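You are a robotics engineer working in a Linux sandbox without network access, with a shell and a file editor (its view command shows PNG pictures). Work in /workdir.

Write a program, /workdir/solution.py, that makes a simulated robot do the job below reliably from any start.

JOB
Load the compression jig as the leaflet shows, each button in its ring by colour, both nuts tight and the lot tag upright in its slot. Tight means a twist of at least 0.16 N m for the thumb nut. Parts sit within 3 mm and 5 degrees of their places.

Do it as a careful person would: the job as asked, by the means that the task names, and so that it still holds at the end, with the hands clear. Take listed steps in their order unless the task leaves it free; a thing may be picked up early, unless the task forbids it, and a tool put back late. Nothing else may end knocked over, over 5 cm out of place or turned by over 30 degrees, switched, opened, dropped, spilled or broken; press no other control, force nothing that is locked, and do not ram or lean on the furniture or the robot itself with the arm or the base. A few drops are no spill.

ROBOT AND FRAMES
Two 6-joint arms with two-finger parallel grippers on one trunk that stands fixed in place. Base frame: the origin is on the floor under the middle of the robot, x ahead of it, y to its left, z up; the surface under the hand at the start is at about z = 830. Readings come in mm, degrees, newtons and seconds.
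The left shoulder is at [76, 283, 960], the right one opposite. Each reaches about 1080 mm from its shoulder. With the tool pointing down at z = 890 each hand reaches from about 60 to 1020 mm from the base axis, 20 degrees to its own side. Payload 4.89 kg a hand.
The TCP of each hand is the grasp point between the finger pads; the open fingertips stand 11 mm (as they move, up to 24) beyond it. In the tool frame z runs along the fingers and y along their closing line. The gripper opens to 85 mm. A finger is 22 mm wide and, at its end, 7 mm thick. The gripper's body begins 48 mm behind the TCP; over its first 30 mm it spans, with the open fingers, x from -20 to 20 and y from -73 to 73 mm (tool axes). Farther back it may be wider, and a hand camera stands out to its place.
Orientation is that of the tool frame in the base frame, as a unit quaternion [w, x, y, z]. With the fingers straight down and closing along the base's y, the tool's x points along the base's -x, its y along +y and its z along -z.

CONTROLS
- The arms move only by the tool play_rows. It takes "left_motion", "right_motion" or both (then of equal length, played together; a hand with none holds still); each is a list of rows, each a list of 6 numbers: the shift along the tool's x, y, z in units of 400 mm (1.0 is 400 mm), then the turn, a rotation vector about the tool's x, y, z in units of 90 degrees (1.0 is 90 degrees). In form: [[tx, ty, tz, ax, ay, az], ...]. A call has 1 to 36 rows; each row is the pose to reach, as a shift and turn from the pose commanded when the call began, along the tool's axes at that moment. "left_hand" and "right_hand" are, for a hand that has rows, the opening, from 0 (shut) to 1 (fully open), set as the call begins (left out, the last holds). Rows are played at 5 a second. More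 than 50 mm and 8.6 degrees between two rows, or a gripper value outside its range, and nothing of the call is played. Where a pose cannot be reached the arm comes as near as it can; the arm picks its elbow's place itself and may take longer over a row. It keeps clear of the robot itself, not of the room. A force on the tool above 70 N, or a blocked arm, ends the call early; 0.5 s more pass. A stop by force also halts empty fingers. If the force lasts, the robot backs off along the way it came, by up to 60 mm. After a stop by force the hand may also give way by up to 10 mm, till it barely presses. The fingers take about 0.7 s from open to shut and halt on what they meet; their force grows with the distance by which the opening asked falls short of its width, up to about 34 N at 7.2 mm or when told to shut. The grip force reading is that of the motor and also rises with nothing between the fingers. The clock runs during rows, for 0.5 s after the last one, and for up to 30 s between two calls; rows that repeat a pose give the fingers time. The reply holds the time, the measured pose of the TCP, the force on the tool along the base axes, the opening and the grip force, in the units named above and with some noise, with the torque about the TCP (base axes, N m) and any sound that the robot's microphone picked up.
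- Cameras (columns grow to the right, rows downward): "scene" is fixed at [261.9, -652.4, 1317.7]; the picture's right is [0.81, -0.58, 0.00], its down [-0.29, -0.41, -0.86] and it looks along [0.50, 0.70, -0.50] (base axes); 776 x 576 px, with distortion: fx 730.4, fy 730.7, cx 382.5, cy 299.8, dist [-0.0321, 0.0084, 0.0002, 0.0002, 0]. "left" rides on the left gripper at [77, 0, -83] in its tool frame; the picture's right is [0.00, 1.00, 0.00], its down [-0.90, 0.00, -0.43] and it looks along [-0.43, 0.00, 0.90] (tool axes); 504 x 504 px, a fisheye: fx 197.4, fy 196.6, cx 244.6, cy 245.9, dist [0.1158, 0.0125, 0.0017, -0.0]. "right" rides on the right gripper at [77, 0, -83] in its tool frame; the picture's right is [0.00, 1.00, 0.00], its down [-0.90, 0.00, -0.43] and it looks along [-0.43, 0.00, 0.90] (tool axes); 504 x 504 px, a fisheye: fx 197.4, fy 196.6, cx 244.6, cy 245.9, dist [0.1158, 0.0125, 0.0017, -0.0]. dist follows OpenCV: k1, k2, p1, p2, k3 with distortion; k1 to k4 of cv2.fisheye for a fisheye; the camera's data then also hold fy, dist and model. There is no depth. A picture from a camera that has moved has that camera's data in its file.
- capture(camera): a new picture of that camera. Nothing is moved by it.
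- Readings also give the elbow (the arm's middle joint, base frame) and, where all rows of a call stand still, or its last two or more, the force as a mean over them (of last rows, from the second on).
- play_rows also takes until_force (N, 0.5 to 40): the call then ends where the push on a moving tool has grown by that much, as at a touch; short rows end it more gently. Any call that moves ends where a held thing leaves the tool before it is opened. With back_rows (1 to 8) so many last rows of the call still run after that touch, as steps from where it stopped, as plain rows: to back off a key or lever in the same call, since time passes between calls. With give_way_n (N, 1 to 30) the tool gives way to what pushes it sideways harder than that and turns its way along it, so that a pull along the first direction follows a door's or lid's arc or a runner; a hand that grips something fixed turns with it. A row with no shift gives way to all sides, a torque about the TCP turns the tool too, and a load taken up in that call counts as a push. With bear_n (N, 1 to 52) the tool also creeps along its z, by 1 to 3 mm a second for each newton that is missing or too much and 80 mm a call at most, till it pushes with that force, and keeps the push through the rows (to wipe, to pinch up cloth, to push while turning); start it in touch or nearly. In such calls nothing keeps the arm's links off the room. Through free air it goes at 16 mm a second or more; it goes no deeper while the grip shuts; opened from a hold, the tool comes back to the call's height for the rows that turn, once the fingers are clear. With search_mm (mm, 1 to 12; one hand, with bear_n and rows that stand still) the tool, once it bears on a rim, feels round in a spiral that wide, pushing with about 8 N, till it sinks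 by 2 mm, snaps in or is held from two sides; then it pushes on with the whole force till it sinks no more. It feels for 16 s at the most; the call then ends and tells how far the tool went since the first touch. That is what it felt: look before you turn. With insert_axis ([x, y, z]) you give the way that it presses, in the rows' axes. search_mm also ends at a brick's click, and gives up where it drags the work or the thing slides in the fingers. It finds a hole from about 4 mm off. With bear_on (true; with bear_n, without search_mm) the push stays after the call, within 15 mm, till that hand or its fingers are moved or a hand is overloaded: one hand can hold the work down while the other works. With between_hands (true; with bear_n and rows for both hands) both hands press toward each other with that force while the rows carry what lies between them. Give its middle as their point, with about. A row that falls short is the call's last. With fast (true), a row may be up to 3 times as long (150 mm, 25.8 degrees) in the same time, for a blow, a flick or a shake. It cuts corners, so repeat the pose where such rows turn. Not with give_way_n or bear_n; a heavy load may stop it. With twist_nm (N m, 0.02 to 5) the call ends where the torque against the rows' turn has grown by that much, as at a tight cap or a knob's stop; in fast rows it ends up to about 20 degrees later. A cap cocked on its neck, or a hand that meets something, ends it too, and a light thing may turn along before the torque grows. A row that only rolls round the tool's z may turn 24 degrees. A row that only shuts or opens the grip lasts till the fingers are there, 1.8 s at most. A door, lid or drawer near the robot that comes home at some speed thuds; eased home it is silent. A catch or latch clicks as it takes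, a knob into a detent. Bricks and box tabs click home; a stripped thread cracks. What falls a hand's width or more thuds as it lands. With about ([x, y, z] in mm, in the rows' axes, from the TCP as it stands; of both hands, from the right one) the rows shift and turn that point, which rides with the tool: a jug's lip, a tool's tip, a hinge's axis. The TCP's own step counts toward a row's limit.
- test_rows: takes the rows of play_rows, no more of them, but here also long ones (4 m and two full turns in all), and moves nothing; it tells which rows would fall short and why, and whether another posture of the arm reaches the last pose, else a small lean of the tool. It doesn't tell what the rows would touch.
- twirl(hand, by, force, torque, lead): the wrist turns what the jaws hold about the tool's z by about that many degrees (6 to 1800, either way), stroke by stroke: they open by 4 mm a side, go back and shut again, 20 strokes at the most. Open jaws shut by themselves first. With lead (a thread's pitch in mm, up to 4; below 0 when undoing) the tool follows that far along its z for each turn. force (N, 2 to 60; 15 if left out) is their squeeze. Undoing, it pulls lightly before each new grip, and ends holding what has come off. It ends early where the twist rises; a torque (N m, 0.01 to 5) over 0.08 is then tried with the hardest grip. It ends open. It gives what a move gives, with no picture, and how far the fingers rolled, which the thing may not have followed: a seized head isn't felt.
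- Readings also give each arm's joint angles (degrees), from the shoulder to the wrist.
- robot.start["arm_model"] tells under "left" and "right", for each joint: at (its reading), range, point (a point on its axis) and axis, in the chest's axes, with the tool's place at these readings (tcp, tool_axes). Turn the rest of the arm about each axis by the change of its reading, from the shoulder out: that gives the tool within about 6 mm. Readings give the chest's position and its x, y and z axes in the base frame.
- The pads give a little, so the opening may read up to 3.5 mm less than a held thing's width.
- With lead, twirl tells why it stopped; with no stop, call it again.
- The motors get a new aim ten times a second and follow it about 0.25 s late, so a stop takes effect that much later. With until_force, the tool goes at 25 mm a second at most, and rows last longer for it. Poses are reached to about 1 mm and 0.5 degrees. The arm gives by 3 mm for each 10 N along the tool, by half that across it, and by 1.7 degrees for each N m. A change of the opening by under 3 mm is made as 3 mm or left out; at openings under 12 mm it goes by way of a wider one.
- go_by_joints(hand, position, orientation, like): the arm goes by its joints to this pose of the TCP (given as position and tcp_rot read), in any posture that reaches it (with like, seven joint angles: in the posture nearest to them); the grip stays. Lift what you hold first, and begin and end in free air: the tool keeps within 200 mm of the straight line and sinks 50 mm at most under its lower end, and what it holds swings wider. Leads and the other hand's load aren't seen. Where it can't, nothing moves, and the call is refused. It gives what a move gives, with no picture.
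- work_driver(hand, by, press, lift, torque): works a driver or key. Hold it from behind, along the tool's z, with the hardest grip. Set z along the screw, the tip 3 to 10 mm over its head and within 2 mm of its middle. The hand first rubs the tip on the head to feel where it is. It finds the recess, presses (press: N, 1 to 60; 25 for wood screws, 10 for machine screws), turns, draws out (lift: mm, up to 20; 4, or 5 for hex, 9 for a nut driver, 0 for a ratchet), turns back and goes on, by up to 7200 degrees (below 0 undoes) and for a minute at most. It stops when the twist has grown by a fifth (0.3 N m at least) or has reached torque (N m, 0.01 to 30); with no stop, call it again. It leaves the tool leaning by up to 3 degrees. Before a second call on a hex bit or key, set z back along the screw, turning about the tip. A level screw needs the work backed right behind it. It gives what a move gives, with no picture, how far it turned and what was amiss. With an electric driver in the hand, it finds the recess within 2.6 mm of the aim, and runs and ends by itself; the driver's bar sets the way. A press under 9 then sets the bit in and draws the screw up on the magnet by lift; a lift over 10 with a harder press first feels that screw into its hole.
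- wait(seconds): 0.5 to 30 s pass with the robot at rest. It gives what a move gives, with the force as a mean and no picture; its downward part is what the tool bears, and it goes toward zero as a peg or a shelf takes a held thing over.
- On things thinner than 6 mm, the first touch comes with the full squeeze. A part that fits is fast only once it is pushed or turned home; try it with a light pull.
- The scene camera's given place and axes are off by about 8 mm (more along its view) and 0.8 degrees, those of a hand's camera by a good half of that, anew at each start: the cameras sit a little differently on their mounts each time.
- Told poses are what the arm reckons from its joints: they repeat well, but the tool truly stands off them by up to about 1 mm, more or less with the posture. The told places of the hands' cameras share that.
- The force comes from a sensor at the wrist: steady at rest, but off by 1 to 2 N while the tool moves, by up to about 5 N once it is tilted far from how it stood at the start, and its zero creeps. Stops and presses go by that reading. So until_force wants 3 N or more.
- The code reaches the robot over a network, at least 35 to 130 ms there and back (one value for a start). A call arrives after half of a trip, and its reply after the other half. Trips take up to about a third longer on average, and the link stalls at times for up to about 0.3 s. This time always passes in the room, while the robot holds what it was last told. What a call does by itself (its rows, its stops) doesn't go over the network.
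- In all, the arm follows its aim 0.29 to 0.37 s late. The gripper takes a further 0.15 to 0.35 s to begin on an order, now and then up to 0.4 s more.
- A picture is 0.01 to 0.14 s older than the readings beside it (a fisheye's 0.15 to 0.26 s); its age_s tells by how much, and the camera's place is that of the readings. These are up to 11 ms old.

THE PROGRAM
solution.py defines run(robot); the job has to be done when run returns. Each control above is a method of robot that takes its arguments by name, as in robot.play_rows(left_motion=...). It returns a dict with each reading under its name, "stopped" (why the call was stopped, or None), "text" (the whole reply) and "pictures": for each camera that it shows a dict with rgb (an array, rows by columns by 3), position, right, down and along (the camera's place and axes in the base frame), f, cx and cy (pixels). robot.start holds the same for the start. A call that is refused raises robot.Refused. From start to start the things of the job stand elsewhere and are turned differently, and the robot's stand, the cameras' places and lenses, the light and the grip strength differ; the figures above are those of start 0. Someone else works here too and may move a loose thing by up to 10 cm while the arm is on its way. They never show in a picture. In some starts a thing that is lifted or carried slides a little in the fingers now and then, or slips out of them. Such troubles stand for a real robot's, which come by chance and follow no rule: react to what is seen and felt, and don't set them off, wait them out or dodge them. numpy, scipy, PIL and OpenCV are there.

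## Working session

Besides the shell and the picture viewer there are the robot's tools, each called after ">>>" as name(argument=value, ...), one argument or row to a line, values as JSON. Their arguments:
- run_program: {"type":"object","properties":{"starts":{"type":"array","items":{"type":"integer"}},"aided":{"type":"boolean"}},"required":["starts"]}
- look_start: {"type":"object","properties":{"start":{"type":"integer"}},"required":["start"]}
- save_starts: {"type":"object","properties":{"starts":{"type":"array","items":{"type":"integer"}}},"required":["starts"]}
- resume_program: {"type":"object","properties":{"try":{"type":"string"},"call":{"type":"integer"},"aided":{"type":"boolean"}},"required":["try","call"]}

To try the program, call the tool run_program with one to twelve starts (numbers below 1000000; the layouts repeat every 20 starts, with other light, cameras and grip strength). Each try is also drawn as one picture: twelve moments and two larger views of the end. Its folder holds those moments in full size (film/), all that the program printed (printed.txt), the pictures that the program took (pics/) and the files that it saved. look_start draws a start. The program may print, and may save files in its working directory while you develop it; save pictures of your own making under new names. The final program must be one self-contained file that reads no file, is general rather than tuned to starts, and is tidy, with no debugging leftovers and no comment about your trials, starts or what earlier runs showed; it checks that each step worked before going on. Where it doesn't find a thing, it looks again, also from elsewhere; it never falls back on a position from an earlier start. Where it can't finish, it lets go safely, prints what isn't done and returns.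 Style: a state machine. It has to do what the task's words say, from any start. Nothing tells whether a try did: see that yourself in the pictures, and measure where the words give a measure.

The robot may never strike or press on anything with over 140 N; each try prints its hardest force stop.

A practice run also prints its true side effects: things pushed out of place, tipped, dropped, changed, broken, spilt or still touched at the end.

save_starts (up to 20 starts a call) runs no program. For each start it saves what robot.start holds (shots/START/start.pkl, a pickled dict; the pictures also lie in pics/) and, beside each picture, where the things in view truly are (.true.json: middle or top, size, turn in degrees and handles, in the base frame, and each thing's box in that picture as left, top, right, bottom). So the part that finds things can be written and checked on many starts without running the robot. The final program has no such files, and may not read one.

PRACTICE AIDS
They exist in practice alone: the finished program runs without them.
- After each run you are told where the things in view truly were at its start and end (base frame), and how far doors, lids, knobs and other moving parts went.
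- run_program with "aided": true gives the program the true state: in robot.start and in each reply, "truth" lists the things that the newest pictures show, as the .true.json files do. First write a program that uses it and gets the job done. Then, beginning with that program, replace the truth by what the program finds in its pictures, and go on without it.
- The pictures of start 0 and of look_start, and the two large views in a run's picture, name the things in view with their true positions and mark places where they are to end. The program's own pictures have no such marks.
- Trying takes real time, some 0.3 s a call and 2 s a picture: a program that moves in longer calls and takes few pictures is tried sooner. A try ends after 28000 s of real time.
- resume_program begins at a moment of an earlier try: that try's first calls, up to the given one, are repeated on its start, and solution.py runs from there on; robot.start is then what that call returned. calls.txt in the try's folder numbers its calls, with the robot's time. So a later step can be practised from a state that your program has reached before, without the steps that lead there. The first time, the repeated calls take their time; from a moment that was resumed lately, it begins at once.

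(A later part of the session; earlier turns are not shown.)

```bash
cd /workdir && cat dev/src/e_round.py dev/src/f_bench.py dev/src/g_hand.py
```

```text
def resting_height(kind, lean):
    """How high a leaning round part's middle lies over what its low edge rests on."""
    return kind.width / 2 * np.sin(np.radians(lean)) + kind.rim / 2 * np.cos(np.radians(lean))


def resting_poses(kind, near, floors):
    """Ways for a part to rest over a point: flat on a floor, or leaning from the lowest."""
    if kind is TAG:
        return [Pose.level(*near[:2], TRAY + TAG.height, yaw) for yaw in range(-90, 90, 6)]
    poses = [Pose.level(*near[:2], floor + kind.height) for floor in floors]
    for lean in (20, 32, 44):
        middle = np.array([*near[:2], min(floors) + resting_height(kind, lean)])
        for direction in range(0, 360, 30):
            R = turn(heading(direction) * lean)
            poses.append(Pose(middle + R[:, 2] * kind.rim / 2, R))
    return poses


def fit_score(view, kind, pose):
    return float(view.match(kind.outline, pose, np.zeros((1, 3)))[0])


def locate(views, kind, poses, within):
    """The part in the pose that fits best, from among these poses shifted a little."""
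    shifts = level_grid((0, 0), within, within, 0).reshape(-1, 3)
    guesses = []
    for pose in poses:
        scores = sum(view.match(kind.outline, pose, shifts) for view in views)
        guesses.append((scores.max(), pose.shifted(shifts[scores.argmax()])))
    guesses = [guess for _, guess in sorted(guesses, key=lambda guess: -guess[0])]
    fits = []
    for guess in [g for g in guesses if g.tilt < 1][:2] + [g for g in guesses if g.tilt >= 1][:3]:
        swing = 8 if guess.tilt >= 1 else 0.01
        play = (LOOSE, LOOSE, 0.2 + swing / 8, swing, swing, 0.01 if kind.round else 10)
        pose = align(views, kind.outline, guess, play, (2, 1.5, 1.5))
        scores = [fit_score(view, kind, pose) for view in views]
        fits.append(Sighting(kind, pose, (np.mean(scores) + min(scores)) / 2))
    return max(fits, key=lambda fit: fit.score + 0.03 * (fit.pose.tilt < 1))


def hue_and_saturation(colours):
    hsv = cv2.cvtColor(np.array(colours, np.float32, ndmin=3), cv2.COLOR_RGB2HSV)
    return hsv[..., 0].squeeze(), hsv[..., 1].squeeze()


def face_colour(views, pose, radius):
    """The colour on a circle of a top face, in the view where it is least burnt out."""
    points = pose.apply(circle(radius, 24).points)
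    return min((np.median(view.colours(points), axis=0) for view in views), key=np.max)


def colour_name(colour):
    hue, saturation = hue_and_saturation(colour)
    if saturation < 0.15:
        return "white"
    if hue < 22 or hue > 290:
        return "red" if saturation > 0.47 else "pink"
    return "yellow" if hue < 85 else "green" if hue < 165 else "blue"


def hollow(views, pose):
    """Whether a top face has a dark hole near its middle."""
    points = pose.apply(level_grid((0, 0), 5, 5, 0).reshape(-1, 3))
    ring = pose.apply(circle(9, 24).points)
    return np.mean([view.colours(points).sum(1).min() / np.median(view.colours(ring).sum(1))
                    for view in views]) < 0.65


def identify_round(views, near, floors, kinds=(SPACER, BUTTON), within=9):
    """The round part near a point, if there is one; a button with a hole is a nut."""
    found = max((locate(views, kind, resting_poses(kind, near, floors), within) for kind in kinds),
                key=lambda sighting: sighting.score)
    if found.kind is BUTTON and hollow(views, found.pose):
        found = locate(views, NUT, resting_poses(NUT, near, floors), within)
    colour = colour_name(face_colour(views, found.pose, (found.kind.width + found.kind.bore) / 4))
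    if found.kind is BUTTON:
        found.colour = colour
    elif colour not in ("white", "yellow"):
        return None
    return found if found.score > 0.5 else None


def tag_coloured(colours):
    hue, saturation = hue_and_saturation(colours)
    return (hue > 9) & (hue < 26) & (saturation > 0.38)


def tag_share(views, pose):
    """How much of the tag's upper part shows its colour."""
    points = pose.apply([(x, 0, z) for x in range(-15, 16, 3) for z in (-1, -3, -6)])
    return float(np.mean([tag_coloured(view.colours(points)) for view in views]))


def identify_tag(views, near, within=15):
    tag = locate(views, TAG, resting_poses(TAG, near, ()), within)
    return tag if tag.score > 0.45 and tag_share(views, tag.pose) > 0.5 else None


def likely_places(view, z):
    """Where a view suggests a part at about this height, as (strength, kind, point)."""
    grid = level_grid(view.camera.p, 270, 270, z)
    edges = edge_field(view.plan(grid), 3.0) * view.shows(grid)[..., None].astype(np.float32)
    places = []
    for kind in (SPACER, BUTTON):
        ring, angle = annulus(kind.width / 2, 1.2)
        response = (cv2.filter2D(edges[..., 0], -1, ring * np.cos(2 * angle))
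                    + cv2.filter2D(edges[..., 1], -1, ring * np.sin(2 * angle)))
        places += [(response[r, c], kind, grid[r, c]) for r, c in peaks(response, 0.24, 10)]

    grid = grid[::2, ::2] + 25 * UP
    tinted = (tag_coloured(view.plan(grid).clip(0, 255)) & view.shows(grid)).astype(np.float32)
    response = cv2.GaussianBlur(tinted, (0, 0), 3.5) - cv2.GaussianBlur(tinted, (0, 0), 10)
    return places + [(response[r, c], TAG, grid[r, c]) for r, c in peaks(response, 0.08, 10)]


def loose_parts(views, floors_at, z=TRAY + 5):
    """The round parts and the tag that two or more of these views agree on."""
    places = [(*place, view) for view in views for place in likely_places(view, z)]
    found, tried = [], []
    for _, kind, point, view in sorted(places, key=lambda place: -place[0]):
        if any(k is kind and gap(point, p) < 9 for k, p in tried):
            continue
        if not any(k is kind and v is not view and gap(point, p) < 14 for _, k, p, v in places):
            continue
        tried.append((kind, point))
        showing = [v for v in views if v.shows(level_grid(point, 14, 14, point[2], 14)).all()]
        showing.sort(key=lambda v: gap(v.camera.p, point))
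        showing = showing[:2] + [v for v in showing[2:3] if gap(v.camera.p, point) < 220]
        if len(showing) >= 2:
            found.append(identify_tag(showing, point) if kind is TAG
                         else identify_round(showing, point, floors_at(point), (kind,)))
    return distinct(filter(None, found), 14)


def clutter(views, points):
    """How edgy the bench looks at the points; 1 where no view shows it."""
    total = count = 0
    for view in views:
        seen = view.shows(points) & (np.linalg.norm((points - view.camera.p)[..., :2], axis=-1) < 280)
        total = total + seen * np.linalg.norm(sample(view.edges, view.project(points)), axis=2)
        count = count + seen
    return np.where(count > 0, total / np.maximum(count, 1), 1.0)


# --------------------------------------------------------------- the bench

class Bench:
    """What is known of the bench: the jig, the loose parts, and where there is room."""

    def __init__(self):
        self.views = []
        self.jig = None
        self.deck = BASE_TOP
        self.stock = []
        self.front = self.back = None

    def forget(self, point, within=15):
        self.stock = [part for part in self.stock if gap(part.middle, point) > within]

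    def note(self, parts):
        for part in parts:
            self.forget(part.middle)
            self.stock.append(part)

    def floors_at(self, point):
        """The heights of what a part at this point may be lying on."""
        tops = [(Sighting(JIG, self.jig, 1), {BASE_TOP, self.deck})]
        tops += [(part, {part.pose.p[2]}) for part in self.stock if part.kind is PLATEN]
        floors = {BENCH, TRAY}
        for top, heights in tops:
            if top.overlaps(point, -6):
                return sorted(heights)
            if top.overlaps(point):
                floors |= heights
        return sorted(floors)

    def tall_things(self):
        """Points that the upper parts of the fingers have to stay away from."""
        posts = list(self.jig.apply([(-POST_X, 0, 0), (POST_X, 0, 0)]))
        return posts + [part.middle for part in self.stock if part.kind is TAG]

    def clear_spots(self, kind, near):
        """Level poses on the bare bench with room for a part and the fingers, the nearest first."""
        spacing = 3
        half_x, half_y = kind.width / 2 + 35, kind.length / 2 + 35
        grid = level_grid(((self.front + self.back) / 2, 0), (self.back - self.front) / 2 + 100, 520,
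                          BENCH, spacing)
        taken = clutter(self.views, grid) > 0.3
        for thing in self.stock + [Sighting(JIG, self.jig, 1)]:
            taken |= np.linalg.norm((grid - thing.middle)[..., :2], axis=2) < thing.kind.length / 2 + 15
        room = np.ones((int(2 * half_y / spacing), int(2 * half_x / spacing)), np.uint8)
        free = cv2.dilate(taken.astype(np.uint8), room) == 0
        free &= (grid[..., 0] > self.front - 50) & (grid[..., 0] < self.back - 80)
        spots = sorted(grid[::3, ::3][free[::3, ::3]], key=lambda spot: gap(spot, near))
        return [Pose.level(*spot[:2], BENCH + kind.height, 90) for spot in spots]


def grasp_pose(part, yaw, aside=0.0, lean=0.0):
    """The tool's pose that has the fingers at their depth on either side of a part."""
    kind = part.kind
    flat_on_bench = part.pose.tilt < 10 and part.pose.p[2] - kind.height < BENCH + 4
    tips = max(part.pose.p[2] - kind.depth, (BENCH if flat_on_bench else TRAY) + 1.3)
    tool = Pose.downward(*(part.middle + aside * heading(yaw))[:2], tips, yaw)
    return tool @ Pose(R=turn((0, lean, 0))) @ Pose((0, 0, -finger_reach(kind.width)))


def grasp_opening(kind):
    return kind.width + 14


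def both_ways(yaw):
    """The yaws along this line that the wrist can take with the camera not at the back."""
    yaw = wrap(yaw, 180)
    return [way for way in (yaw, yaw - np.copysign(180, yaw)) if abs(way) < 115]


def grasp_cost(part, grasp, views, tall_things):
    """How much seems to be in the way of the fingers."""
    inner, outer = part.kind.width / 2 + 4, grasp_opening(part.kind) / 2 + 11
    pad = level_grid((0, (inner + outer) / 2), 13, (outer - inner) / 2, 0, 2)
    under_tool = Pose.level(*grasp.p[:2], part.middle[2] - 2, grasp.yaw)
    cost = np.mean(clutter(views, under_tool.apply(np.vstack([pad, -pad]))) ** 2)
    for x, y, _ in under_tool.local(tall_things):
        cost += abs(x) < 28 and abs(y) < 75
    return cost + 0.004 * abs(grasp.yaw) / 90 + 0.002 * gap(grasp.p, part.middle)


def grasps(part, views, tall_things):
    """The ways to take a part, the best first."""
    if part.kind is TAG:
        return [grasp_pose(part, yaw, lean=lean) for lean in (0, -12, 12, -24, 24, -34, 34, -42, 42)
                for yaw in both_ways(part.pose.yaw)]
    if part.kind is PLATEN:
        return [grasp_pose(part, yaw) for yaw in both_ways(part.pose.yaw)]
    if part.pose.tilt > 10:
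        x, y, _ = part.pose.R[:, 2]
        return [grasp_pose(part, yaw) for yaw in both_ways(np.degrees(np.arctan2(y, x)))]
    options = [grasp_pose(part, yaw, aside) for yaw in range(-90, 91, 10) for aside in (0, -3, 3)]
    return sorted(options, key=lambda grasp: grasp_cost(part, grasp, views, tall_things))


def locate_held(view, kind, expected):
    """A held part that may have slid or turned between the pads; expected is in the tool's frame."""
    tool = view.tool
    pivot = Pose((0, 0, finger_reach(kind.width) - kind.depth / 2))
    shifts = np.array([(x, 0, z) for x in np.arange(-8, 8.1, 0.5) for z in range(-4, 7, 2)])
    guesses = []
    for angle in range(-40, 41, 8) if kind.round else range(-12, 13, 3):
        pose = tool @ pivot @ Pose(R=turn((0, angle, 0))) @ pivot.inverse() @ expected
        scores = view.match(kind.outline, pose, shifts @ tool.R.T) - 0.01 * abs(shifts[:, 2])
        guesses.append((scores.max(), pose.shifted(tool.R @ shifts[scores.argmax()])))
    guess = max(guesses, key=lambda option: option[0])[1]
    play = (LOOSE, LOOSE, 0.3, 3, 3, 0.01) if kind.round else (LOOSE, LOOSE, 2, 3, 3, 3)
    pose = align([view], kind.outline, guess, play, (2, 1.5, 1.5))
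    return Sighting(kind, pose, fit_score(view, kind, pose))


# ------------------------------------------------------------------- hands

class Setback(Exception):
    """A step has not gone as planned."""


OVERHEAD = BENCH + 136
LOOKOUT = BENCH + 210
ROW_LIMIT = 36
TOUCH = 4.0

# The arm: both long links stretched, the wrist's sideways offset, its link, and the tool.
ARM_SPAN, WRIST_ASIDE, WRIST_LINK, TOOL_LENGTH = 817.0, 127.0, 100.0, 242.0


class Hand:
    """One arm with its gripper and its camera."""

    def __init__(self, robot, name):
        self.robot = robot
        self.name = name
        self.side = 1 if name == "left" else -1
        self.reading = robot.start
        self.shoulder = np.add(robot.start["chest position"], robot.start["arm_model"][name]["point"][0])
        self.eye = Eye(self.pose, robot.start["pictures"][name])

    def read(self, name):
        return self.reading[f"{self.name}_{name}"]

    @property
    def pose(self):
        w, x, y, z = self.read("tcp_rot")
        return Pose(self.read("position"), Rotation.from_quat([x, y, z, w]).as_matrix())

    @property
    def opening(self):
        return float(self.read("grip_width"))

    def spare_reach(self, pose):
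        """By how much the arm could stretch farther than this pose needs."""
        wrist = pose.apply((0, 0, -TOOL_LENGTH)) - self.shoulder
        outward = unit(wrist * (1, 1, 0))
        link = unit(np.array([-pose.R[2, 2], pose.R[:, 2] @ outward]))
        ahead = np.sqrt(max(gap(wrist, (0, 0)) ** 2 - WRIST_ASIDE ** 2, 0))
        return ARM_SPAN - np.linalg.norm((ahead, wrist[2]) - WRIST_LINK * link)

    def reaches(self, pose):
        return self.spare_reach(pose) > 6

    def nearest(self, pose):
        """The pose, leaning outward and then drawn back as far as it is out of reach."""
        outward = unit((pose.p - self.shoulder) * (1, 1, 0))
        while not self.reaches(pose):
            lean = np.cross(outward, UP) * (pose.tilt < 40)
            pose = pose.nudged(np.r_[-outward, lean])
        return pose

    def play(self, poses, opening=None, **options):
        """Run through the poses; gives whether a touch that was asked for ended that."""
        steps = [self.pose.inverse() @ pose for pose in poses]
        options[f"{self.name}_motion"] = [
            [*(step.p / 400), *(Rotation.from_matrix(step.R).as_rotvec(degrees=True) / 90)] for step in steps]
        if opening is not None:
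            options[f"{self.name}_hand"] = float(np.clip(opening / 85, 0, 1))
        self.reading = self.robot.play_rows(**options)
        stopped = self.reading["stopped"]
        if stopped and "as was asked" not in stopped and "search_mm" not in options:
            raise Setback(stopped)
        return bool(stopped)

    def move(self, goal, opening=None, settle=1, **options):
        """Go straight to the goal, easing in and out."""
        start = self.pose
        twist = start.twist_to(goal)
        count = int(1.5 * max(np.linalg.norm(twist[:3]) / 45, np.linalg.norm(twist[3:]) / 8.2)) + 1
        if count + settle > ROW_LIMIT:
            return (self.move(start.nudged(twist / 2), opening, 0, **options)
                    or self.move(goal, None, settle, **options))
        shares = np.arange(1, count + 1) / count
        poses = [start.nudged(twist * s * s * (3 - 2 * s)) for s in shares]
        return self.play(poses + [goal] * settle, opening, **options)

    def feel(self, goal, settle=1):
        """Go slowly to the goal; gives whether a touch came first."""
        return self.move(goal, settle=settle, until_force=TOUCH)

    def rise(self, z):
        if self.pose.p[2] < z - 2:
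            self.move(self.nearest(self.pose.at_height(z)), settle=0)

    def travel(self, goal, opening=None, settle=3):
        """Rise to the goal's height or the clear one, and go across to the goal."""
        self.rise(min(goal.p[2], OVERHEAD))
        if abs(goal.yaw - self.pose.yaw) > 150:
            self.move(Pose.downward(*(self.pose.p + goal.p) / 2, (self.pose.yaw + goal.yaw) / 2), settle=0)
        self.move(self.nearest(goal), opening, settle)

    def park(self):
        home = Pose.downward(430, 400 * self.side, LOOKOUT + 40)
        if gap(self.pose.p, home.p) > 10:
            self.travel(home, settle=0)

    def grip(self, opening):
        self.play([self.pose] * 3, opening)

    def press(self, force, **options):
        """Push straight down until nothing gives, then take the push off."""
        rows = 2 if "search_mm" in options else 30
        self.play([self.pose] * rows, bear_n=force, insert_axis=list(-UP @ self.pose.R), **options)
        if "search_mm" not in options:
            self.move(self.pose.shifted(0.25 * force * UP))

    def twirl(self, by):
        """Screw on what is between the fingers; gives whether it has come tight."""
        self.reading = self.robot.twirl(hand=self.name, by=by, force=20, torque=NUT_TORQUE, lead=THREAD_PITCH)
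        return "torque asked for" in (self.reading["stopped"] or "")

    def look(self):
        picture = self.robot.capture(camera=self.name)["pictures"][self.name]
        return View(self.eye, picture, self.pose.p, self.opening)

    def look_from(self, point, z, yaw, opening=85):
        self.travel(Pose.downward(point[0], point[1], z, yaw), opening)
        return self.look()

    def look_around(self, point, yaws=(-50, 50)):
        """Close views of a point from several sides, the nearest side first."""
        ordered = sorted(yaws, reverse=self.pose.yaw > np.mean(yaws))
        return [self.look_from(point, OVERHEAD, yaw) for yaw in ordered]
```

```bash
cd /workdir && cat dev/src/h_job.py
```

```text
# ----------------------------------------------------------------- the job

class State(Enum):
    SURVEY = auto()
    NEXT = auto()
    FIND = auto()
    SEARCH = auto()
    PICK = auto()
    SET_ASIDE = auto()
    CARRY = auto()
    FIT = auto()
    TIGHTEN = auto()
    CHECK = auto()
    RECOVER = auto()
    FINISH = auto()
    DONE = auto()


SETBACKS_PER_STEP = 8
SEARCHES_PER_STEP = 4


class Job:
    """The state machine; each state is the method of its name and gives the next state."""

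    def __init__(self, robot):
        self.robot = robot
        self.hands = [Hand(robot, "left"), Hand(robot, "right")]
        self.hand = None
        self.bench = Bench()
        self.steps = leaflet()
        self.done = []
        self.step = None
        self.part = None
        self.views = []
        self.held = None
        self.lost_at = None
        self.blocked = []
        self.setbacks = Counter()
        self.searches = Counter()

    def run(self):
        state = State.SURVEY
        while state is not State.DONE:
            try:
                state = getattr(self, state.name.lower())()
            except (Setback, self.robot.Refused) as setback:
                print(f"{self.step or 'survey'}: {setback}")
                self.setbacks[self.step] += 1
                state = State.RECOVER if self.setbacks[self.step] < SETBACKS_PER_STEP else State.FINISH

    def use(self, hand):
        """Work with this hand, the other one being out of its way."""
        for other in self.hands:
            if other is not hand:
                other.park()
        self.hand = hand
        return hand

    def nearest_hands(self, point):
        return sorted(self.hands, key=lambda hand: gap(hand.shoulder, point))

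    # The states.

    def survey(self):
        """Look over the bench, calibrate both cameras and take stock."""
        bench = self.bench
        ringed = []
        for hand in self.hands:
            self.use(hand)
            views, seen = self.sweep(hand)
            bench.views += views
            ringed += seen
            within_reach = [part for part in distinct(seen, 40) if hand.reaches(
                Pose.downward(*part.middle[:2], OVERHEAD))]
            for part in sorted(within_reach, key=lambda part: (part.kind is PLATEN, part.middle[0])):
                if not hand.eye.calibrated:
                    self.calibrate_on(hand, part)
            if not hand.eye.calibrated:
                raise Setback(f"the {hand.name} camera could not be calibrated")
        self.take_stock(bench.views)
        if bench.jig is None:
            raise Setback("the jig was not found")
        places = [part.middle[0] for part in bench.stock] + [bench.jig.p[0]]
        bench.front, bench.back = min(places), max(places)
        return State.NEXT

    def next(self):
        to_do = [step for step in self.steps if step not in self.done]
        if not to_do:
            return State.FINISH
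        self.step = to_do[0]
        self.bench.deck = self.step.floor
        self.blocked = []
        return State.FIND

    def find(self):
        """Take a close look at the best sighting of the part that is needed."""
        wanted = [part for part in self.bench.stock
                  if (part.kind, part.colour) == (self.step.kind, self.step.colour)]
        if not wanted:
            return State.SEARCH
        guess = max(wanted, key=lambda part: (self.plan(part, self.hands)[2], part.score))
        self.use(self.plan(guess, self.hands)[0])
        self.bench.forget(guess.middle)
        self.lost_at = guess.middle
        self.views = self.hand.look_around(guess.middle)
        self.part = self.identify(self.views, guess)
        if self.part:
            self.bench.note([self.part])
            if (self.part.kind, self.part.colour) == (self.step.kind, self.step.colour):
                return State.PICK
        return State.FIND

    def search(self):
        """Look again for what is missing: first where it was lost, then everywhere."""
        self.searches[self.step] += 1
        if self.searches[self.step] > SEARCHES_PER_STEP:
            print(f"{self.step}: the part was not found")
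            return State.FINISH
        views = []
        if self.lost_at is not None:
            hand = self.use(self.nearest_hands(self.lost_at)[0])
            x, y = min(self.lost_at[0], self.bench.back - 20), self.lost_at[1]
            views = [hand.look_from((x + dx, y + dy), LOOKOUT - 20, yaw)
                     for dx, dy, yaw in ((0, -30, 90), (-90, -30, 90), (0, 0, 0), (-90, 30, -90), (0, 30, -90))]
            self.lost_at = None
        else:
            for hand in self.hands:
                views += self.sweep(self.use(hand), offset=40 * self.searches[self.step] % 160 - 60)[0]
        self.take_stock(views)
        return State.FIND

    def pick(self):
        """Come down over the part, look once more, and take it."""
        hand, kind = self.hand, self.part.kind
        grasp = self.plan(self.part, [hand])[1]
        hover = grasp.shifted((kind.depth + 12) * UP)
        hand.travel(hover.at_height(OVERHEAD), grasp_opening(kind), settle=0)
        if hand.feel(hover, settle=3):
            self.blocked.append(grasp)
            raise Setback("something is in the way of the hand")
        view = hand.look()
        part = self.identify(self.views + [view], self.part, within=3)
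        if part is None or part.kind is not kind:
            self.bench.forget(self.part.middle)
            raise Setback("the part is no longer where it was")
        replanned = abs(part.pose.tilt - self.part.pose.tilt) > 12
        grasp = grasp.shifted((part.middle - self.part.middle) * (1, 1, 0))
        self.part = part
        if replanned:
            self.views.append(view)
            return State.PICK
        hand.move(grasp.at_height(hover.p[2]))
        if hand.feel(grasp) and hand.pose.p[2] > grasp.p[2] + 2.5:
            self.blocked.append(grasp)
            raise Setback("something is in the way of the fingers")
        self.bench.forget(part.middle)
        self.held = self.in_tool(hand.pose, part)
        self.held.p[1] = 0.0
        hand.grip(0)
        hand.move(hand.pose.shifted(25 * UP), settle=3)
        level = self.check_hold()
        return State.CARRY if level and self.seating(hand, self.held) else State.SET_ASIDE

    def set_aside(self):
        """Lay the held part flat on the bare bench, where a hand that can seat it reaches it."""
        hand, kind = self.hand, self.part.kind
        flat = self.in_tool(grasp_pose(Sighting(kind, Pose.level(0, 0, BENCH + kind.height), 1), 0),
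                            Sighting(kind, Pose.level(0, 0, BENCH + kind.height), 1))
        fitter = next((h for h in [hand] + self.hands if self.seating(h, flat)), hand)
        for spot in self.bench.clear_spots(kind, hand.pose.p):
            over = Pose.downward(*spot.p[:2], OVERHEAD)
            if min(hand.spare_reach(over), fitter.spare_reach(over)) > 30:
                break
        else:
            raise Setback("there is no room to lay the part down")
        lean = np.degrees(np.arctan2(self.held.R[0, 2], -self.held.R[2, 2]))
        tool = Pose.downward(0, 0, 0, 0 if kind.round else np.copysign(90, hand.pose.yaw))
        tool = tool @ Pose(R=turn((0, np.clip(lean, -25, 25) if kind is NUT else 0, 0)))
        middle = (tool @ self.held).apply((0, 0, -kind.rim / 2))
        goal = tool.shifted(spot.p - UP * kind.rim / 2 - middle)
        hand.travel(goal.at_height(self.carrying_height()), settle=0)
        hand.move(goal.shifted(35 * UP), settle=0)
        if not hand.feel(goal.shifted(-4 * UP)):
            raise Setback("the bench was not felt")
        self.let_go()
        self.bench.note([Sighting(kind, spot, 1, self.part.colour)])
        return State.FIND

    def carry(self):
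        """Bring the part over its seat, and see how it is held and where the jig is."""
        hand = self.hand
        hand.travel(self.seating(hand, self.held).at_height(self.carrying_height()))
        return State.FIT if self.check_hold() and self.seating(hand, self.held) else State.SET_ASIDE

    def fit(self):
        """Lower the part into its seat."""
        hand, step = self.hand, self.step
        goal = self.seating(hand, self.held)
        entry = {BUTTON: step.floor, TAG: SLOT_TOP}.get(step.kind, POST_TOP) - step.floor
        hand.move(goal.at_height(hand.pose.p[2]))
        if hand.feel(goal.shifted((entry + 3) * UP)) and hand.pose.p[2] > goal.p[2] + entry + 4:
            raise Setback("something is in the way of the part")
        if step.kind is BUTTON:
            hand.feel(goal.shifted(-4 * UP))
        else:
            hand.press(8, give_way_n=3)
            if hand.pose.p[2] - goal.p[2] > entry - 2:
                hand.press(8, search_mm=4)
        short = hand.pose.p[2] - goal.p[2]
        if step.kind is NUT:
            self.held = None
            return State.TIGHTEN
        if short > 4:
            raise Setback(f"the part stops {short:.0f} mm short of its seat")
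        self.let_go()
        return State.CHECK

    def tighten(self):
        hand = self.hand
        post = hand.pose.p
        for _ in range(8):
            if hand.twirl(360):
                break
            hand.move(Pose.downward(*post[:2], hand.pose.p[2]))
        else:
            raise Setback("the nut does not come tight")
        hand.rise(OVERHEAD)
        return State.CHECK

    def check(self):
        hand, step = self.hand, self.step
        seat = self.bench.jig @ step.seat
        views = hand.look_around(seat.p, (-40, 40))
        fit = locate(views, step.kind, [seat], 4)
        self.checked = fit
        self.done.append(step)
        return State.NEXT

    def recover(self):
        """Get the hand clear, with or without its part."""
        hand = self.hand
        if self.step is None:
            return State.SURVEY
        if self.held is not None and not self.gripping():
            self.held, self.lost_at = None, hand.pose.p
        if self.held is not None:
            hand.rise(self.carrying_height())
            return State.SET_ASIDE
        hand.rise(OVERHEAD)
        return State.FIND

    def finish(self):
        for hand in self.hands:
            hand.park()
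        for step in self.steps:
            if step not in self.done:
                print(f"Not done: {step}")
        return State.DONE

    # Looking.

    def sweep(self, hand, offset=0):
        """Views over this hand's half of the bench, and the jig and platens in them."""
        views, ringed = [], []
        rows, places = [500, 690], [470, 310, 150, -10]
        for x in rows:
            for y in places:
                views.append(hand.look_from((x, hand.side * (y + offset)), LOOKOUT, -90 * hand.side))
                ringed += ringed_parts(views[-1])
            places.reverse()
            farthest = max((part.middle[0] for part in ringed), default=0)
            if len(rows) == 2 and x == rows[-1] and farthest > x + 70:
                rows.append(farthest - 10)
        return views, ringed

    def calibrate_on(self, hand, part):
        x, y, _ = part.middle
        views = [hand.look_from((x + dx, y + dy), OVERHEAD + dz, yaw) for dx, dy, dz, yaw in (
            (0, 0, 0, -85), (0, 0, 0, 0), (0, 0, 0, 85), (-40, 40, 40, 30), (-40, -40, -20, -30))]
        top = BASE_TOP if part.kind is JIG else TRAY + 16
        pose = calibrate(views, part.kind, Pose.level(x, y, top, part.pose.yaw))
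        if pose and part.kind is JIG:
            self.bench.jig = pose

    def take_stock(self, views):
        bench = self.bench
        ringed = distinct([part for view in views for part in ringed_parts(view)], 40)
        for part in ringed:
            if part.kind is JIG and bench.jig is None:
                bench.jig = part.pose.at_height(BASE_TOP)
        if bench.jig is not None:
            bench.note(part for part in ringed if part.kind is PLATEN and gap(part.middle, bench.jig.p) > 10)
            seats = [(bench.jig @ step.seat).p for step in self.done]
            bench.note(part for part in loose_parts(views, bench.floors_at)
                       if all(gap(part.middle, seat) > 5 for seat in seats))

    def identify(self, views, guess, within=9):
        """What these views show at the place of an earlier sighting."""
        if guess.kind is TAG:
            return identify_tag(views, guess.middle, within)
        if guess.kind is PLATEN:
            pose = align(views, PLATEN.outline, guess.pose, (LOOSE, LOOSE, 10, 3, 3, LOOSE), (5, 3, 2, 1.5))
            score = min(support([view], PLATEN.outline, pose) for view in views)
            return Sighting(PLATEN, pose, score) if score > 0.5 else None
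        return identify_round(views, guess.middle, self.bench.floors_at(guess.middle), within=within)

    def gripping(self):
        return -3.5 < self.hand.opening - self.part.kind.width < 2.5

    def check_hold(self):
        """See how the part sits between the fingers; gives whether it is square in them."""
        hand, kind = self.hand, self.part.kind
        if hand.opening < kind.width / 2 - 2:
            raise Setback("the fingers are empty")
        if kind is TAG:
            return True
        view = hand.look()
        seen = locate_held(view, kind, self.held)
        self.seen = seen
        square = self.gripping() and seen.pose.tilt < 7
        self.held = self.in_tool(view.tool, seen, level=square)
        return square

    # Planning.

    @staticmethod
    def in_tool(tool, part, level=False):
        """A part's pose in the tool's frame; a round part takes the tool's yaw."""
        R = part.pose.R
        if part.kind.round:
            axis = UP if level else R[:, 2]
            along = unit(np.cross(tool.R[:, 1], axis))
            R = np.c_[along, np.cross(axis, along), axis]
        return tool.inverse() @ Pose(part.pose.p, R)

    def carrying_height(self):
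        """The TCP's height at which the held part clears the jig."""
        return POST_TOP + 12 + self.part.kind.height + self.held.p[2]

    def seating(self, hand, held):
        """The tool's pose that has a part held like this in its seat, if the hand gets there."""
        seat = self.bench.jig @ self.step.seat
        seats = [Pose(seat.p)] if self.step.kind is NUT else [seat, seat @ Pose.level(0, 0, 0, 180)]
        poses = [seat @ held.inverse() for seat in seats]
        lift = (POST_TOP + 12 - self.step.floor) * UP
        poses = [pose for pose in poses if abs(pose.yaw) < 115 and hand.reaches(pose.shifted(lift))]
        return min(poses, key=lambda pose: abs(pose.yaw), default=None)

    def plan(self, part, hands):
        """A hand and its grasp for a part, and whether that hand can also seat it."""
        options = [grasp for grasp in grasps(part, self.views, self.bench.tall_things())
                   if not any(gap(grasp.p, b.p) < 2 + 3 * (abs(grasp.yaw - b.yaw) < 1)
                              and abs(wrap(grasp.yaw - b.yaw, 180)) < 15 for b in self.blocked)]
        hands = [hand for hand in self.nearest_hands(part.middle) if hand in hands]
        able = [(hand, grasp) for grasp in options for hand in hands if hand.reaches(grasp.shifted(30 * UP))]
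        if not able:
            self.blocked = []
            self.bench.forget(part.middle)
            raise Setback("no hand can take the part where it lies")
        for hand, grasp in able:
            if self.seating(hand, self.in_tool(grasp, part, level=True)):
                return hand, grasp, True
        return (*able[0], False)

    def let_go(self):
        hand = self.hand
        hand.grip(self.part.kind.width + 11)
        self.held = None
        hand.move(hand.pose.shifted(25 * UP), settle=0)
        hand.rise(OVERHEAD)


def run(robot):
    Job(robot).run()
```

```bash
cd /workdir; ls runs/016_start13 | head; wc -l runs/016_start13/trace.txt; grep -n "^==" runs/016_start13/trace.txt | awk '{print $2,$3,$4,$5,$6,$7,$8}' | uniq -c | head -150; df -h . | tail -1
```

```text
calls.txt
film
film.png
log.pkl
pics
printed.txt
solution.py
trace.txt
12629 runs/016_start13/trace.txt
      1 SURVEY [None] view 0 cpu 0 
      1 NEXT [None] view 26 cpu 49 
      1 FIND [spacer at -66 mm, 0 mm
      1 RECOVER [spacer at -66 mm, 0 mm
      1 FIND [spacer at -66 mm, 0 mm
      1 RECOVER [spacer at -66 mm, 0 mm
      1 FIND [spacer at -66 mm, 0 mm
      1 RECOVER [spacer at -66 mm, 0 mm
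      9 FIND [spacer at -66 mm, 0 mm
      1 PICK [spacer at -66 mm, 0 mm
      1 RECOVER [spacer at -66 mm, 0 mm
      3 FIND [spacer at -66 mm, 0 mm
      1 PICK [spacer at -66 mm, 0 mm
      1 CARRY [spacer at -66 mm, 0 mm
      1 FIT [spacer at -66 mm, 0 mm
      1 CHECK [spacer at -66 mm, 0 mm
      1 NEXT [spacer at -66 mm, 0 mm
      1 FIND [spacer at +66 mm, 0 mm
      1 PICK [spacer at +66 mm, 0 mm
      1 CARRY [spacer at +66 mm, 0 mm
      1 FIT [spacer at +66 mm, 0 mm
      1 CHECK [spacer at +66 mm, 0 mm
      1 NEXT [spacer at +66 mm, 0 mm
      1 FIND [pink button at -36 mm, 0
      1 SEARCH [pink button at -36 mm, 0
      1 FIND [pink button at -36 mm, 0
      1 SEARCH [pink button at -36 mm, 0
      1 FIND [pink button at -36 mm, 0
      1 SEARCH [pink button at -36 mm, 0
      1 FIND [pink button at -36 mm, 0
      1 SEARCH [pink button at -36 mm, 0
      1 FIND [pink button at -36 mm, 0
      1 PICK [pink button at -36 mm, 0
      1 SET_ASIDE [pink button at -36 mm, 0
      1 FIND [pink button at -36 mm, 0
      1 PICK [pink button at -36 mm, 0
      1 SET_ASIDE [pink button at -36 mm, 0
      1 FIND [pink button at -36 mm, 0
      1 PICK [pink button at -36 mm, 0
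      1 SET_ASIDE [pink button at -36 mm, 0
      1 FIND [pink button at -36 mm, 0
      1 PICK [pink button at -36 mm, 0
      1 SET_ASIDE [pink button at -36 mm, 0
      1 FIND [pink button at -36 mm, 0
      1 PICK [pink button at -36 mm, 0
      1 SET_ASIDE [pink button at -36 mm, 0
      1 FIND [pink button at -36 mm, 0
      1 PICK [pink button at -36 mm, 0
      1 SET_ASIDE [pink button at -36 mm, 0
      1 FIND [pink button at -36 mm, 0
      1 PICK [pink button at -36 mm, 0
      1 SET_ASIDE [pink button at -36 mm, 0
      1 FIND [pink button at -36 mm, 0
      1 PICK [pink button at -36 mm, 0
      1 SET_ASIDE [pink button at -36 mm, 0
      1 FIND [pink button at -36 mm, 0
      1 PICK [pink button at -36 mm, 0
      1 SET_ASIDE [pink button at -36 mm, 0
      1 FIND [pink button at -36 mm, 0
      1 PICK [pink button at -36 mm, 0
      1 SET_ASIDE [pink button at -36 mm, 0
      1 FIND [pink button at -36 mm, 0
      1 PICK [pink button at -36 mm, 0
      1 SET_ASIDE [pink button at -36 mm, 0
      1 FIND [pink button at -36 mm, 0
      1 PICK [pink button at -36 mm, 0
      1 SET_ASIDE [pink button at -36 mm, 0
      1 FIND [pink button at -36 mm, 0
      1 PICK [pink button at -36 mm, 0
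      1 SET_ASIDE [pink button at -36 mm, 0
      1 FIND [pink button at -36 mm, 0
      1 PICK [pink button at -36 mm, 0
      1 SET_ASIDE [pink button at -36 mm, 0
      1 FIND [pink button at -36 mm, 0
      1 PICK [pink button at -36 mm, 0
      1 SET_ASIDE [pink button at -36 mm, 0
      1 FIND [pink button at -36 mm, 0
      1 PICK [pink button at -36 mm, 0
      1 SET_ASIDE [pink button at -36 mm, 0
      1 FIND [pink button at -36 mm, 0
      1 PICK [pink button at -36 mm, 0
      1 SET_ASIDE [pink button at -36 mm, 0
      1 FIND [pink button at -36 mm, 0
      1 PICK [pink button at -36 mm, 0
      1 SET_ASIDE [pink button at -36 mm, 0
      1 FIND [pink button at -36 mm, 0
      1 PICK [pink button at -36 mm, 0
      1 SET_ASIDE [pink button at -36 mm, 0
      1 FIND [pink button at -36 mm, 0
      1 PICK [pink button at -36 mm, 0
      1 SET_ASIDE [pink button at -36 mm, 0
      1 FIND [pink button at -36 mm, 0
      1 PICK [pink button at -36 mm, 0
      1 SET_ASIDE [pink button at -36 mm, 0
      1 FIND [pink button at -36 mm, 0
      1 PICK [pink button at -36 mm, 0
      1 SET_ASIDE [pink button at -36 mm, 0
      1 FIND [pink button at -36 mm, 0
      1 PICK [pink button at -36 mm, 0
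      1 SET_ASIDE [pink button at -36 mm, 0
      1 FIND [pink button at -36 mm, 0
      1 PICK [pink button at -36 mm, 0
      1 SET_ASIDE [pink button at -36 mm, 0
      1 FIND [pink button at -36 mm, 0
      1 PICK [pink button at -36 mm, 0
      1 SET_ASIDE [pink button at -36 mm, 0
      1 FIND [pink button at -36 mm, 0
      1 PICK [pink button at -36 mm, 0
      1 SET_ASIDE [pink button at -36 mm, 0
      1 FIND [pink button at -36 mm, 0
      1 PICK [pink button at -36 mm, 0
      1 SET_ASIDE [pink button at -36 mm, 0
      1 FIND [pink button at -36 mm, 0
      1 PICK [pink button at -36 mm, 0
      1 SET_ASIDE [pink button at -36 mm, 0
      1 FIND [pink button at -36 mm, 0
      1 PICK [pink button at -36 mm, 0
      1 SET_ASIDE [pink button at -36 mm, 0
      1 FIND [pink button at -36 mm, 0
      1 PICK [pink button at -36 mm, 0
      1 SET_ASIDE [pink button at -36 mm, 0
      1 FIND [pink button at -36 mm, 0
      1 PICK [pink button at -36 mm, 0
      1 SET_ASIDE [pink button at -36 mm, 0
      1 FIND [pink button at -36 mm, 0
      1 PICK [pink button at -36 mm, 0
      1 SET_ASIDE [pink button at -36 mm, 0
      1 FIND [pink button at -36 mm, 0
      1 PICK [pink button at -36 mm, 0
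      1 SET_ASIDE [pink button at -36 mm, 0
      1 FIND [pink button at -36 mm, 0
      1 PICK [pink button at -36 mm, 0
      1 SET_ASIDE [pink button at -36 mm, 0
      1 FIND [pink button at -36 mm, 0
      1 PICK [pink button at -36 mm, 0
      1 SET_ASIDE [pink button at -36 mm, 0
      1 FIND [pink button at -36 mm, 0
      1 PICK [pink button at -36 mm, 0
      1 SET_ASIDE [pink button at -36 mm, 0
      1 FIND [pink button at -36 mm, 0
      1 PICK [pink button at -36 mm, 0
      1 SET_ASIDE [pink button at -36 mm, 0
      1 FIND [pink button at -36 mm, 0
      1 PICK [pink button at -36 mm, 0
      1 SET_ASIDE [pink button at -36 mm, 0
      1 FIND [pink button at -36 mm, 0
      1 PICK [pink button at -36 mm, 0
      1 SET_ASIDE [pink button at -36 mm, 0
      1 FIND [pink button at -36 mm, 0
      1 PICK [pink button at -36 mm, 0
/dev/vda        252G  3.0G   79G   4% /
```

```bash
cd /workdir && cp runs/016_start13/trace.txt dev/trace016.txt; n=$(grep -n "PICK \[pink" runs/016_start13/trace.txt | head -1 | cut -d: -f1); sed -n "$((n-12)),$((n+75))p" runs/016_start13/trace.txt | cut -c1-200; ls runs/016_start13/pics | head -5;  ls runs/016_start13/pics | wc -l
```

```text
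  stock button green [663.8 264.  844.2] tilt 0 yaw -0.0 s 0.61
  stock button red [926.2   3.5 844.6] tilt 48 yaw 0.1 s 0.60
  stock spacer  [ 928.9 -300.7  848.1] tilt 49 yaw -9.6 s 0.57
  stock spacer  [ 888.  -459.9  841.6] tilt 54 yaw 0.3 s 0.55
  stock spacer  [ 910.  -130.   840.9] tilt 49 yaw -0.2 s 0.52
== FIND [pink button at -36 mm, 0 mm over the base] view 116 cpu 198
   278 play_ r [ 430.  -399.5 1079.9] w 84.8 F [ 1.2  0.6 -0.3]   
   279 play_ l [619.3 143.1 965.4] w 84.8 F [ 0.3 -0.8  0.3]   
   281 play_ l [619.6 142.9 966.1] w 84.8 F [-0.1 -1.   0.2]   
    locate -> spacer  [612.  137.5 838.8] tilt 33 yaw 7.6 s 0.27
    locate -> button  [618.3 143.4 844. ] tilt 0 yaw 0.0 s 0.78
  part button pink [618.3 143.4 844. ] tilt 0 yaw 0.0 s 0.78
== PICK [pink button at -36 mm, 0 mm over the base] view 118 cpu 198
   283 play_ l [616.  146.3 965.9] w 43.6 F [ 0.6 -1.   0.1]   
   284 play_ l [616.8 145.7 886. ] w 43.6 F [ 0.7 -1.1  0.2] {'until_force': 4.0}  
    locate -> spacer  [615.8 142.  834.8] tilt 0 yaw 0.0 s 0.20
    locate -> button  [618.4 143.5 843.9] tilt 0 yaw -0.0 s 0.68
   286 play_ l [616.8 145.7 886.1] w 43.6 F [ 0.6 -1.4  0.3]   
   287 play_ l [617.  146.4 861.9] w 43.6 F [ 0.4 -1.1  0.7] {'until_force': 4.0}  
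   288 play_ l [617.  146.4 862.1] w 28.1 F [ 0.7 -1.   1.1]   
   289 play_ l [617.1 146.5 886.8] w 28.1 F [ 0.8 -1.  -0.1]   
    locate_held -> button  [618.  145.6 870.1] tilt 28 yaw -60.3 s 0.49
  part button pink [618.4 143.5 843.9] tilt 0 yaw -0.0 s 0.68
  held [ 1.7  0.4 11.2] tilt 27.7
== SET_ASIDE [pink button at -36 mm, 0 mm over the base] view 120 cpu 199
   291 play_ l [617.1 146.3 936.8] w 28.1 F [ 0.3 -1.  -0.7]   
   292 play_ l [839.9 272.2 936.4] w 28.1 F [-0.1 -1.7  0.6]   
   293 play_ l [840.8 271.5 887.5] w 28.1 F [ 0.3 -1.4  1. ]   
   294 play_ l [841.2 271.7 854. ] w 28.1 F [ 1.2 -1.2  1.7] {'until_force': 4.0}  TOUCH
   295 play_ l [841.2 271.7 854. ] w 40.3 F [ 1. -1.  0.]   
   296 play_ l [841.5 271.8 879. ] w 40.3 F [ 0.7 -1.3 -0.4]   
   297 play_ l [841.5 271.6 966. ] w 40.3 F [ 0.  -0.9 -0.4]   
== FIND [pink button at -36 mm, 0 mm over the base] view 120 cpu 199
   298 play_ l [842.1 272.2 966. ] w 85.1 F [ 0.7 -0.5 -0.3]   
   300 play_ l [841.6 271.4 966.6] w 85.1 F [ 0.6 -0.9  0.6]   
    locate -> spacer  [838.4 271.1 842.7] tilt 0 yaw 0.0 s 0.27
    locate -> button  [844.5 271.4 836.3] tilt 0 yaw 0.0 s 0.88
  part button pink [844.5 271.4 836.3] tilt 0 yaw 0.0 s 0.88
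== PICK [pink button at -36 mm, 0 mm over the base] view 122 cpu 199
   302 play_ l [844.2 272.  965.8] w 43.2 F [ 0.  -1.6 -0.2]   
   303 play_ l [844.9 271.6 877.2] w 43.2 F [ 0.7 -2.   0.4] {'until_force': 4.0}  
    locate -> spacer  [847.3 268.6 842.6] tilt 0 yaw 0.0 s 0.21
    locate -> button  [844.6 271.3 836.2] tilt 0 yaw 0.0 s 0.83
   305 play_ l [844.8 271.5 877.3] w 43.2 F [ 0.8 -1.4  0. ]   
   306 play_ l [844.7 271.2 855.3] w 43.2 F [ 0.5 -1.4  0.5] {'until_force': 4.0}  
   307 play_ l [844.4 270.8 855.5] w 27.7 F [ 0.7 -1.5 -0.5]   
   308 play_ l [844.4 270.9 880.8] w 27.7 F [ 0.7 -1.1 -0.1]   
    locate_held -> button  [843.8 271.  862. ] tilt 39 yaw 49.8 s 0.59
  part button pink [844.6 271.3 836.2] tilt 0 yaw 0.0 s 0.83
  held [ 4.3  0.4 14. ] tilt 39.1
== SET_ASIDE [pink button at -36 mm, 0 mm over the base] view 124 cpu 200
   310 play_ l [844.4 270.9 939.1] w 27.7 F [ 0.5 -0.7 -0.4]   
   311 play_ l [842.3 271.8 939.4] w 27.7 F [ 0.6 -1.3 -0.1]   
   312 play_ l [841.9 271.1 889.8] w 27.7 F [ 0.7 -0.9  1.1]   
   313 play_ l [842.1 271.4 855.3] w 27.7 F [ 1.3 -1.3  1.4] {'until_force': 4.0}  TOUCH
   314 play_ l [842.  271.4 855.3] w 40.3 F [ 1.  -1.2  0.4]   
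   315 play_ l [841.9 271.4 880.3] w 40.3 F [ 0.1 -0.4  0. ]   
   316 play_ l [841.8 271.2 966. ] w 40.3 F [ 0.5 -0.6 -0.9]   
== FIND [pink button at -36 mm, 0 mm over the base] view 124 cpu 200
   317 play_ l [842.9 272.  966.6] w 85.1 F [ 0.2 -0.8 -0.2]   
   319 play_ l [841.2 272.3 965.3] w 85.1 F [ 0.7 -1.4  0.4]   
    locate -> spacer  [837.1 271.4 843.1] tilt 54 yaw -0.4 s 0.28
    locate -> button  [841.9 271.4 836.2] tilt 0 yaw 0.0 s 0.88
  part button pink [841.9 271.4 836.2] tilt 0 yaw 0.0 s 0.88
== PICK [pink button at -36 mm, 0 mm over the base] view 126 cpu 200
   321 play_ l [842.3 271.5 966. ] w 42.9 F [ 0.4 -1.3 -0.3]   
   322 play_ l [841.7 271.1 878.2] w 42.9 F [ 1.1 -1.   0.5] {'until_force': 4.0}  
    locate -> spacer  [844.7 267.9 842.5] tilt 0 yaw -0.0 s 0.22
    locate -> button  [842.1 271.1 836. ] tilt 0 yaw 0.0 s 0.83
   324 play_ l [841.7 271.2 877.4] w 42.9 F [ 1.2 -1.1  0.8]   
   325 play_ l [842.1 270.5 854.6] w 42.9 F [ 0.4 -0.7  0.5] {'until_force': 4.0}  
   326 play_ l [842.1 270.5 854.7] w 27.7 F [ 0.2 -0.8  0.9]   
   327 play_ l [842.4 270.7 880. ] w 27.7 F [ 0.5 -0.6 -0.4]   
    locate_held -> button  [842.3 271.  861.9] tilt 40 yaw 50.1 s 0.61
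  part button pink [842.1 271.1 836. ] tilt 0 yaw 0.0 s 0.83
  held [ 3.8  0.3 13.3] tilt 40.5
== SET_ASIDE [pink button at -36 mm, 0 mm over the base] view 128 cpu 201
   329 play_ l [842.6 270.7 938.8] w 27.7 F [ 0.8 -1.8 -0.4]   
   330 play_ l [841.7 271.5 938.5] w 27.7 F [ 1.  -0.8 -0.1]   
   331 play_ l [841.1 272.2 889.8] w 27.7 F [ 0.8 -0.8  0.6]   
   332 play_ l [841.9 271.9 854.7] w 27.7 F [ 0.9 -1.3  2. ] {'until_force': 4.0}  TOUCH
   333 play_ l [841.9 271.9 854.7] w 40.3 F [ 0.5 -1.3  0.9]   
   334 play_ l [841.9 271.7 879.7] w 40.3 F [ 0.4 -1.6 -0.2]   
   335 play_ l [841.9 271.8 966. ] w 40.3 F [ 1.3 -1.6  0.2]   
== FIND [pink button at -36 mm, 0 mm over the base] view 128 cpu 201
   336 play_ l [842.  271.7 966.2] w 85.1 F [ 0.8 -1.4 -0.5]   
   338 play_ l [841.8 272.3 965.8] w 85.1 F [ 0.3 -1.4  0.2]   
    locate -> spacer  [840.1 266.8 834.8] tilt 0 yaw 0.0 s 0.24
000_left.json
000_left.png
000_right.json
000_right.png
000_scene.json
4022
```

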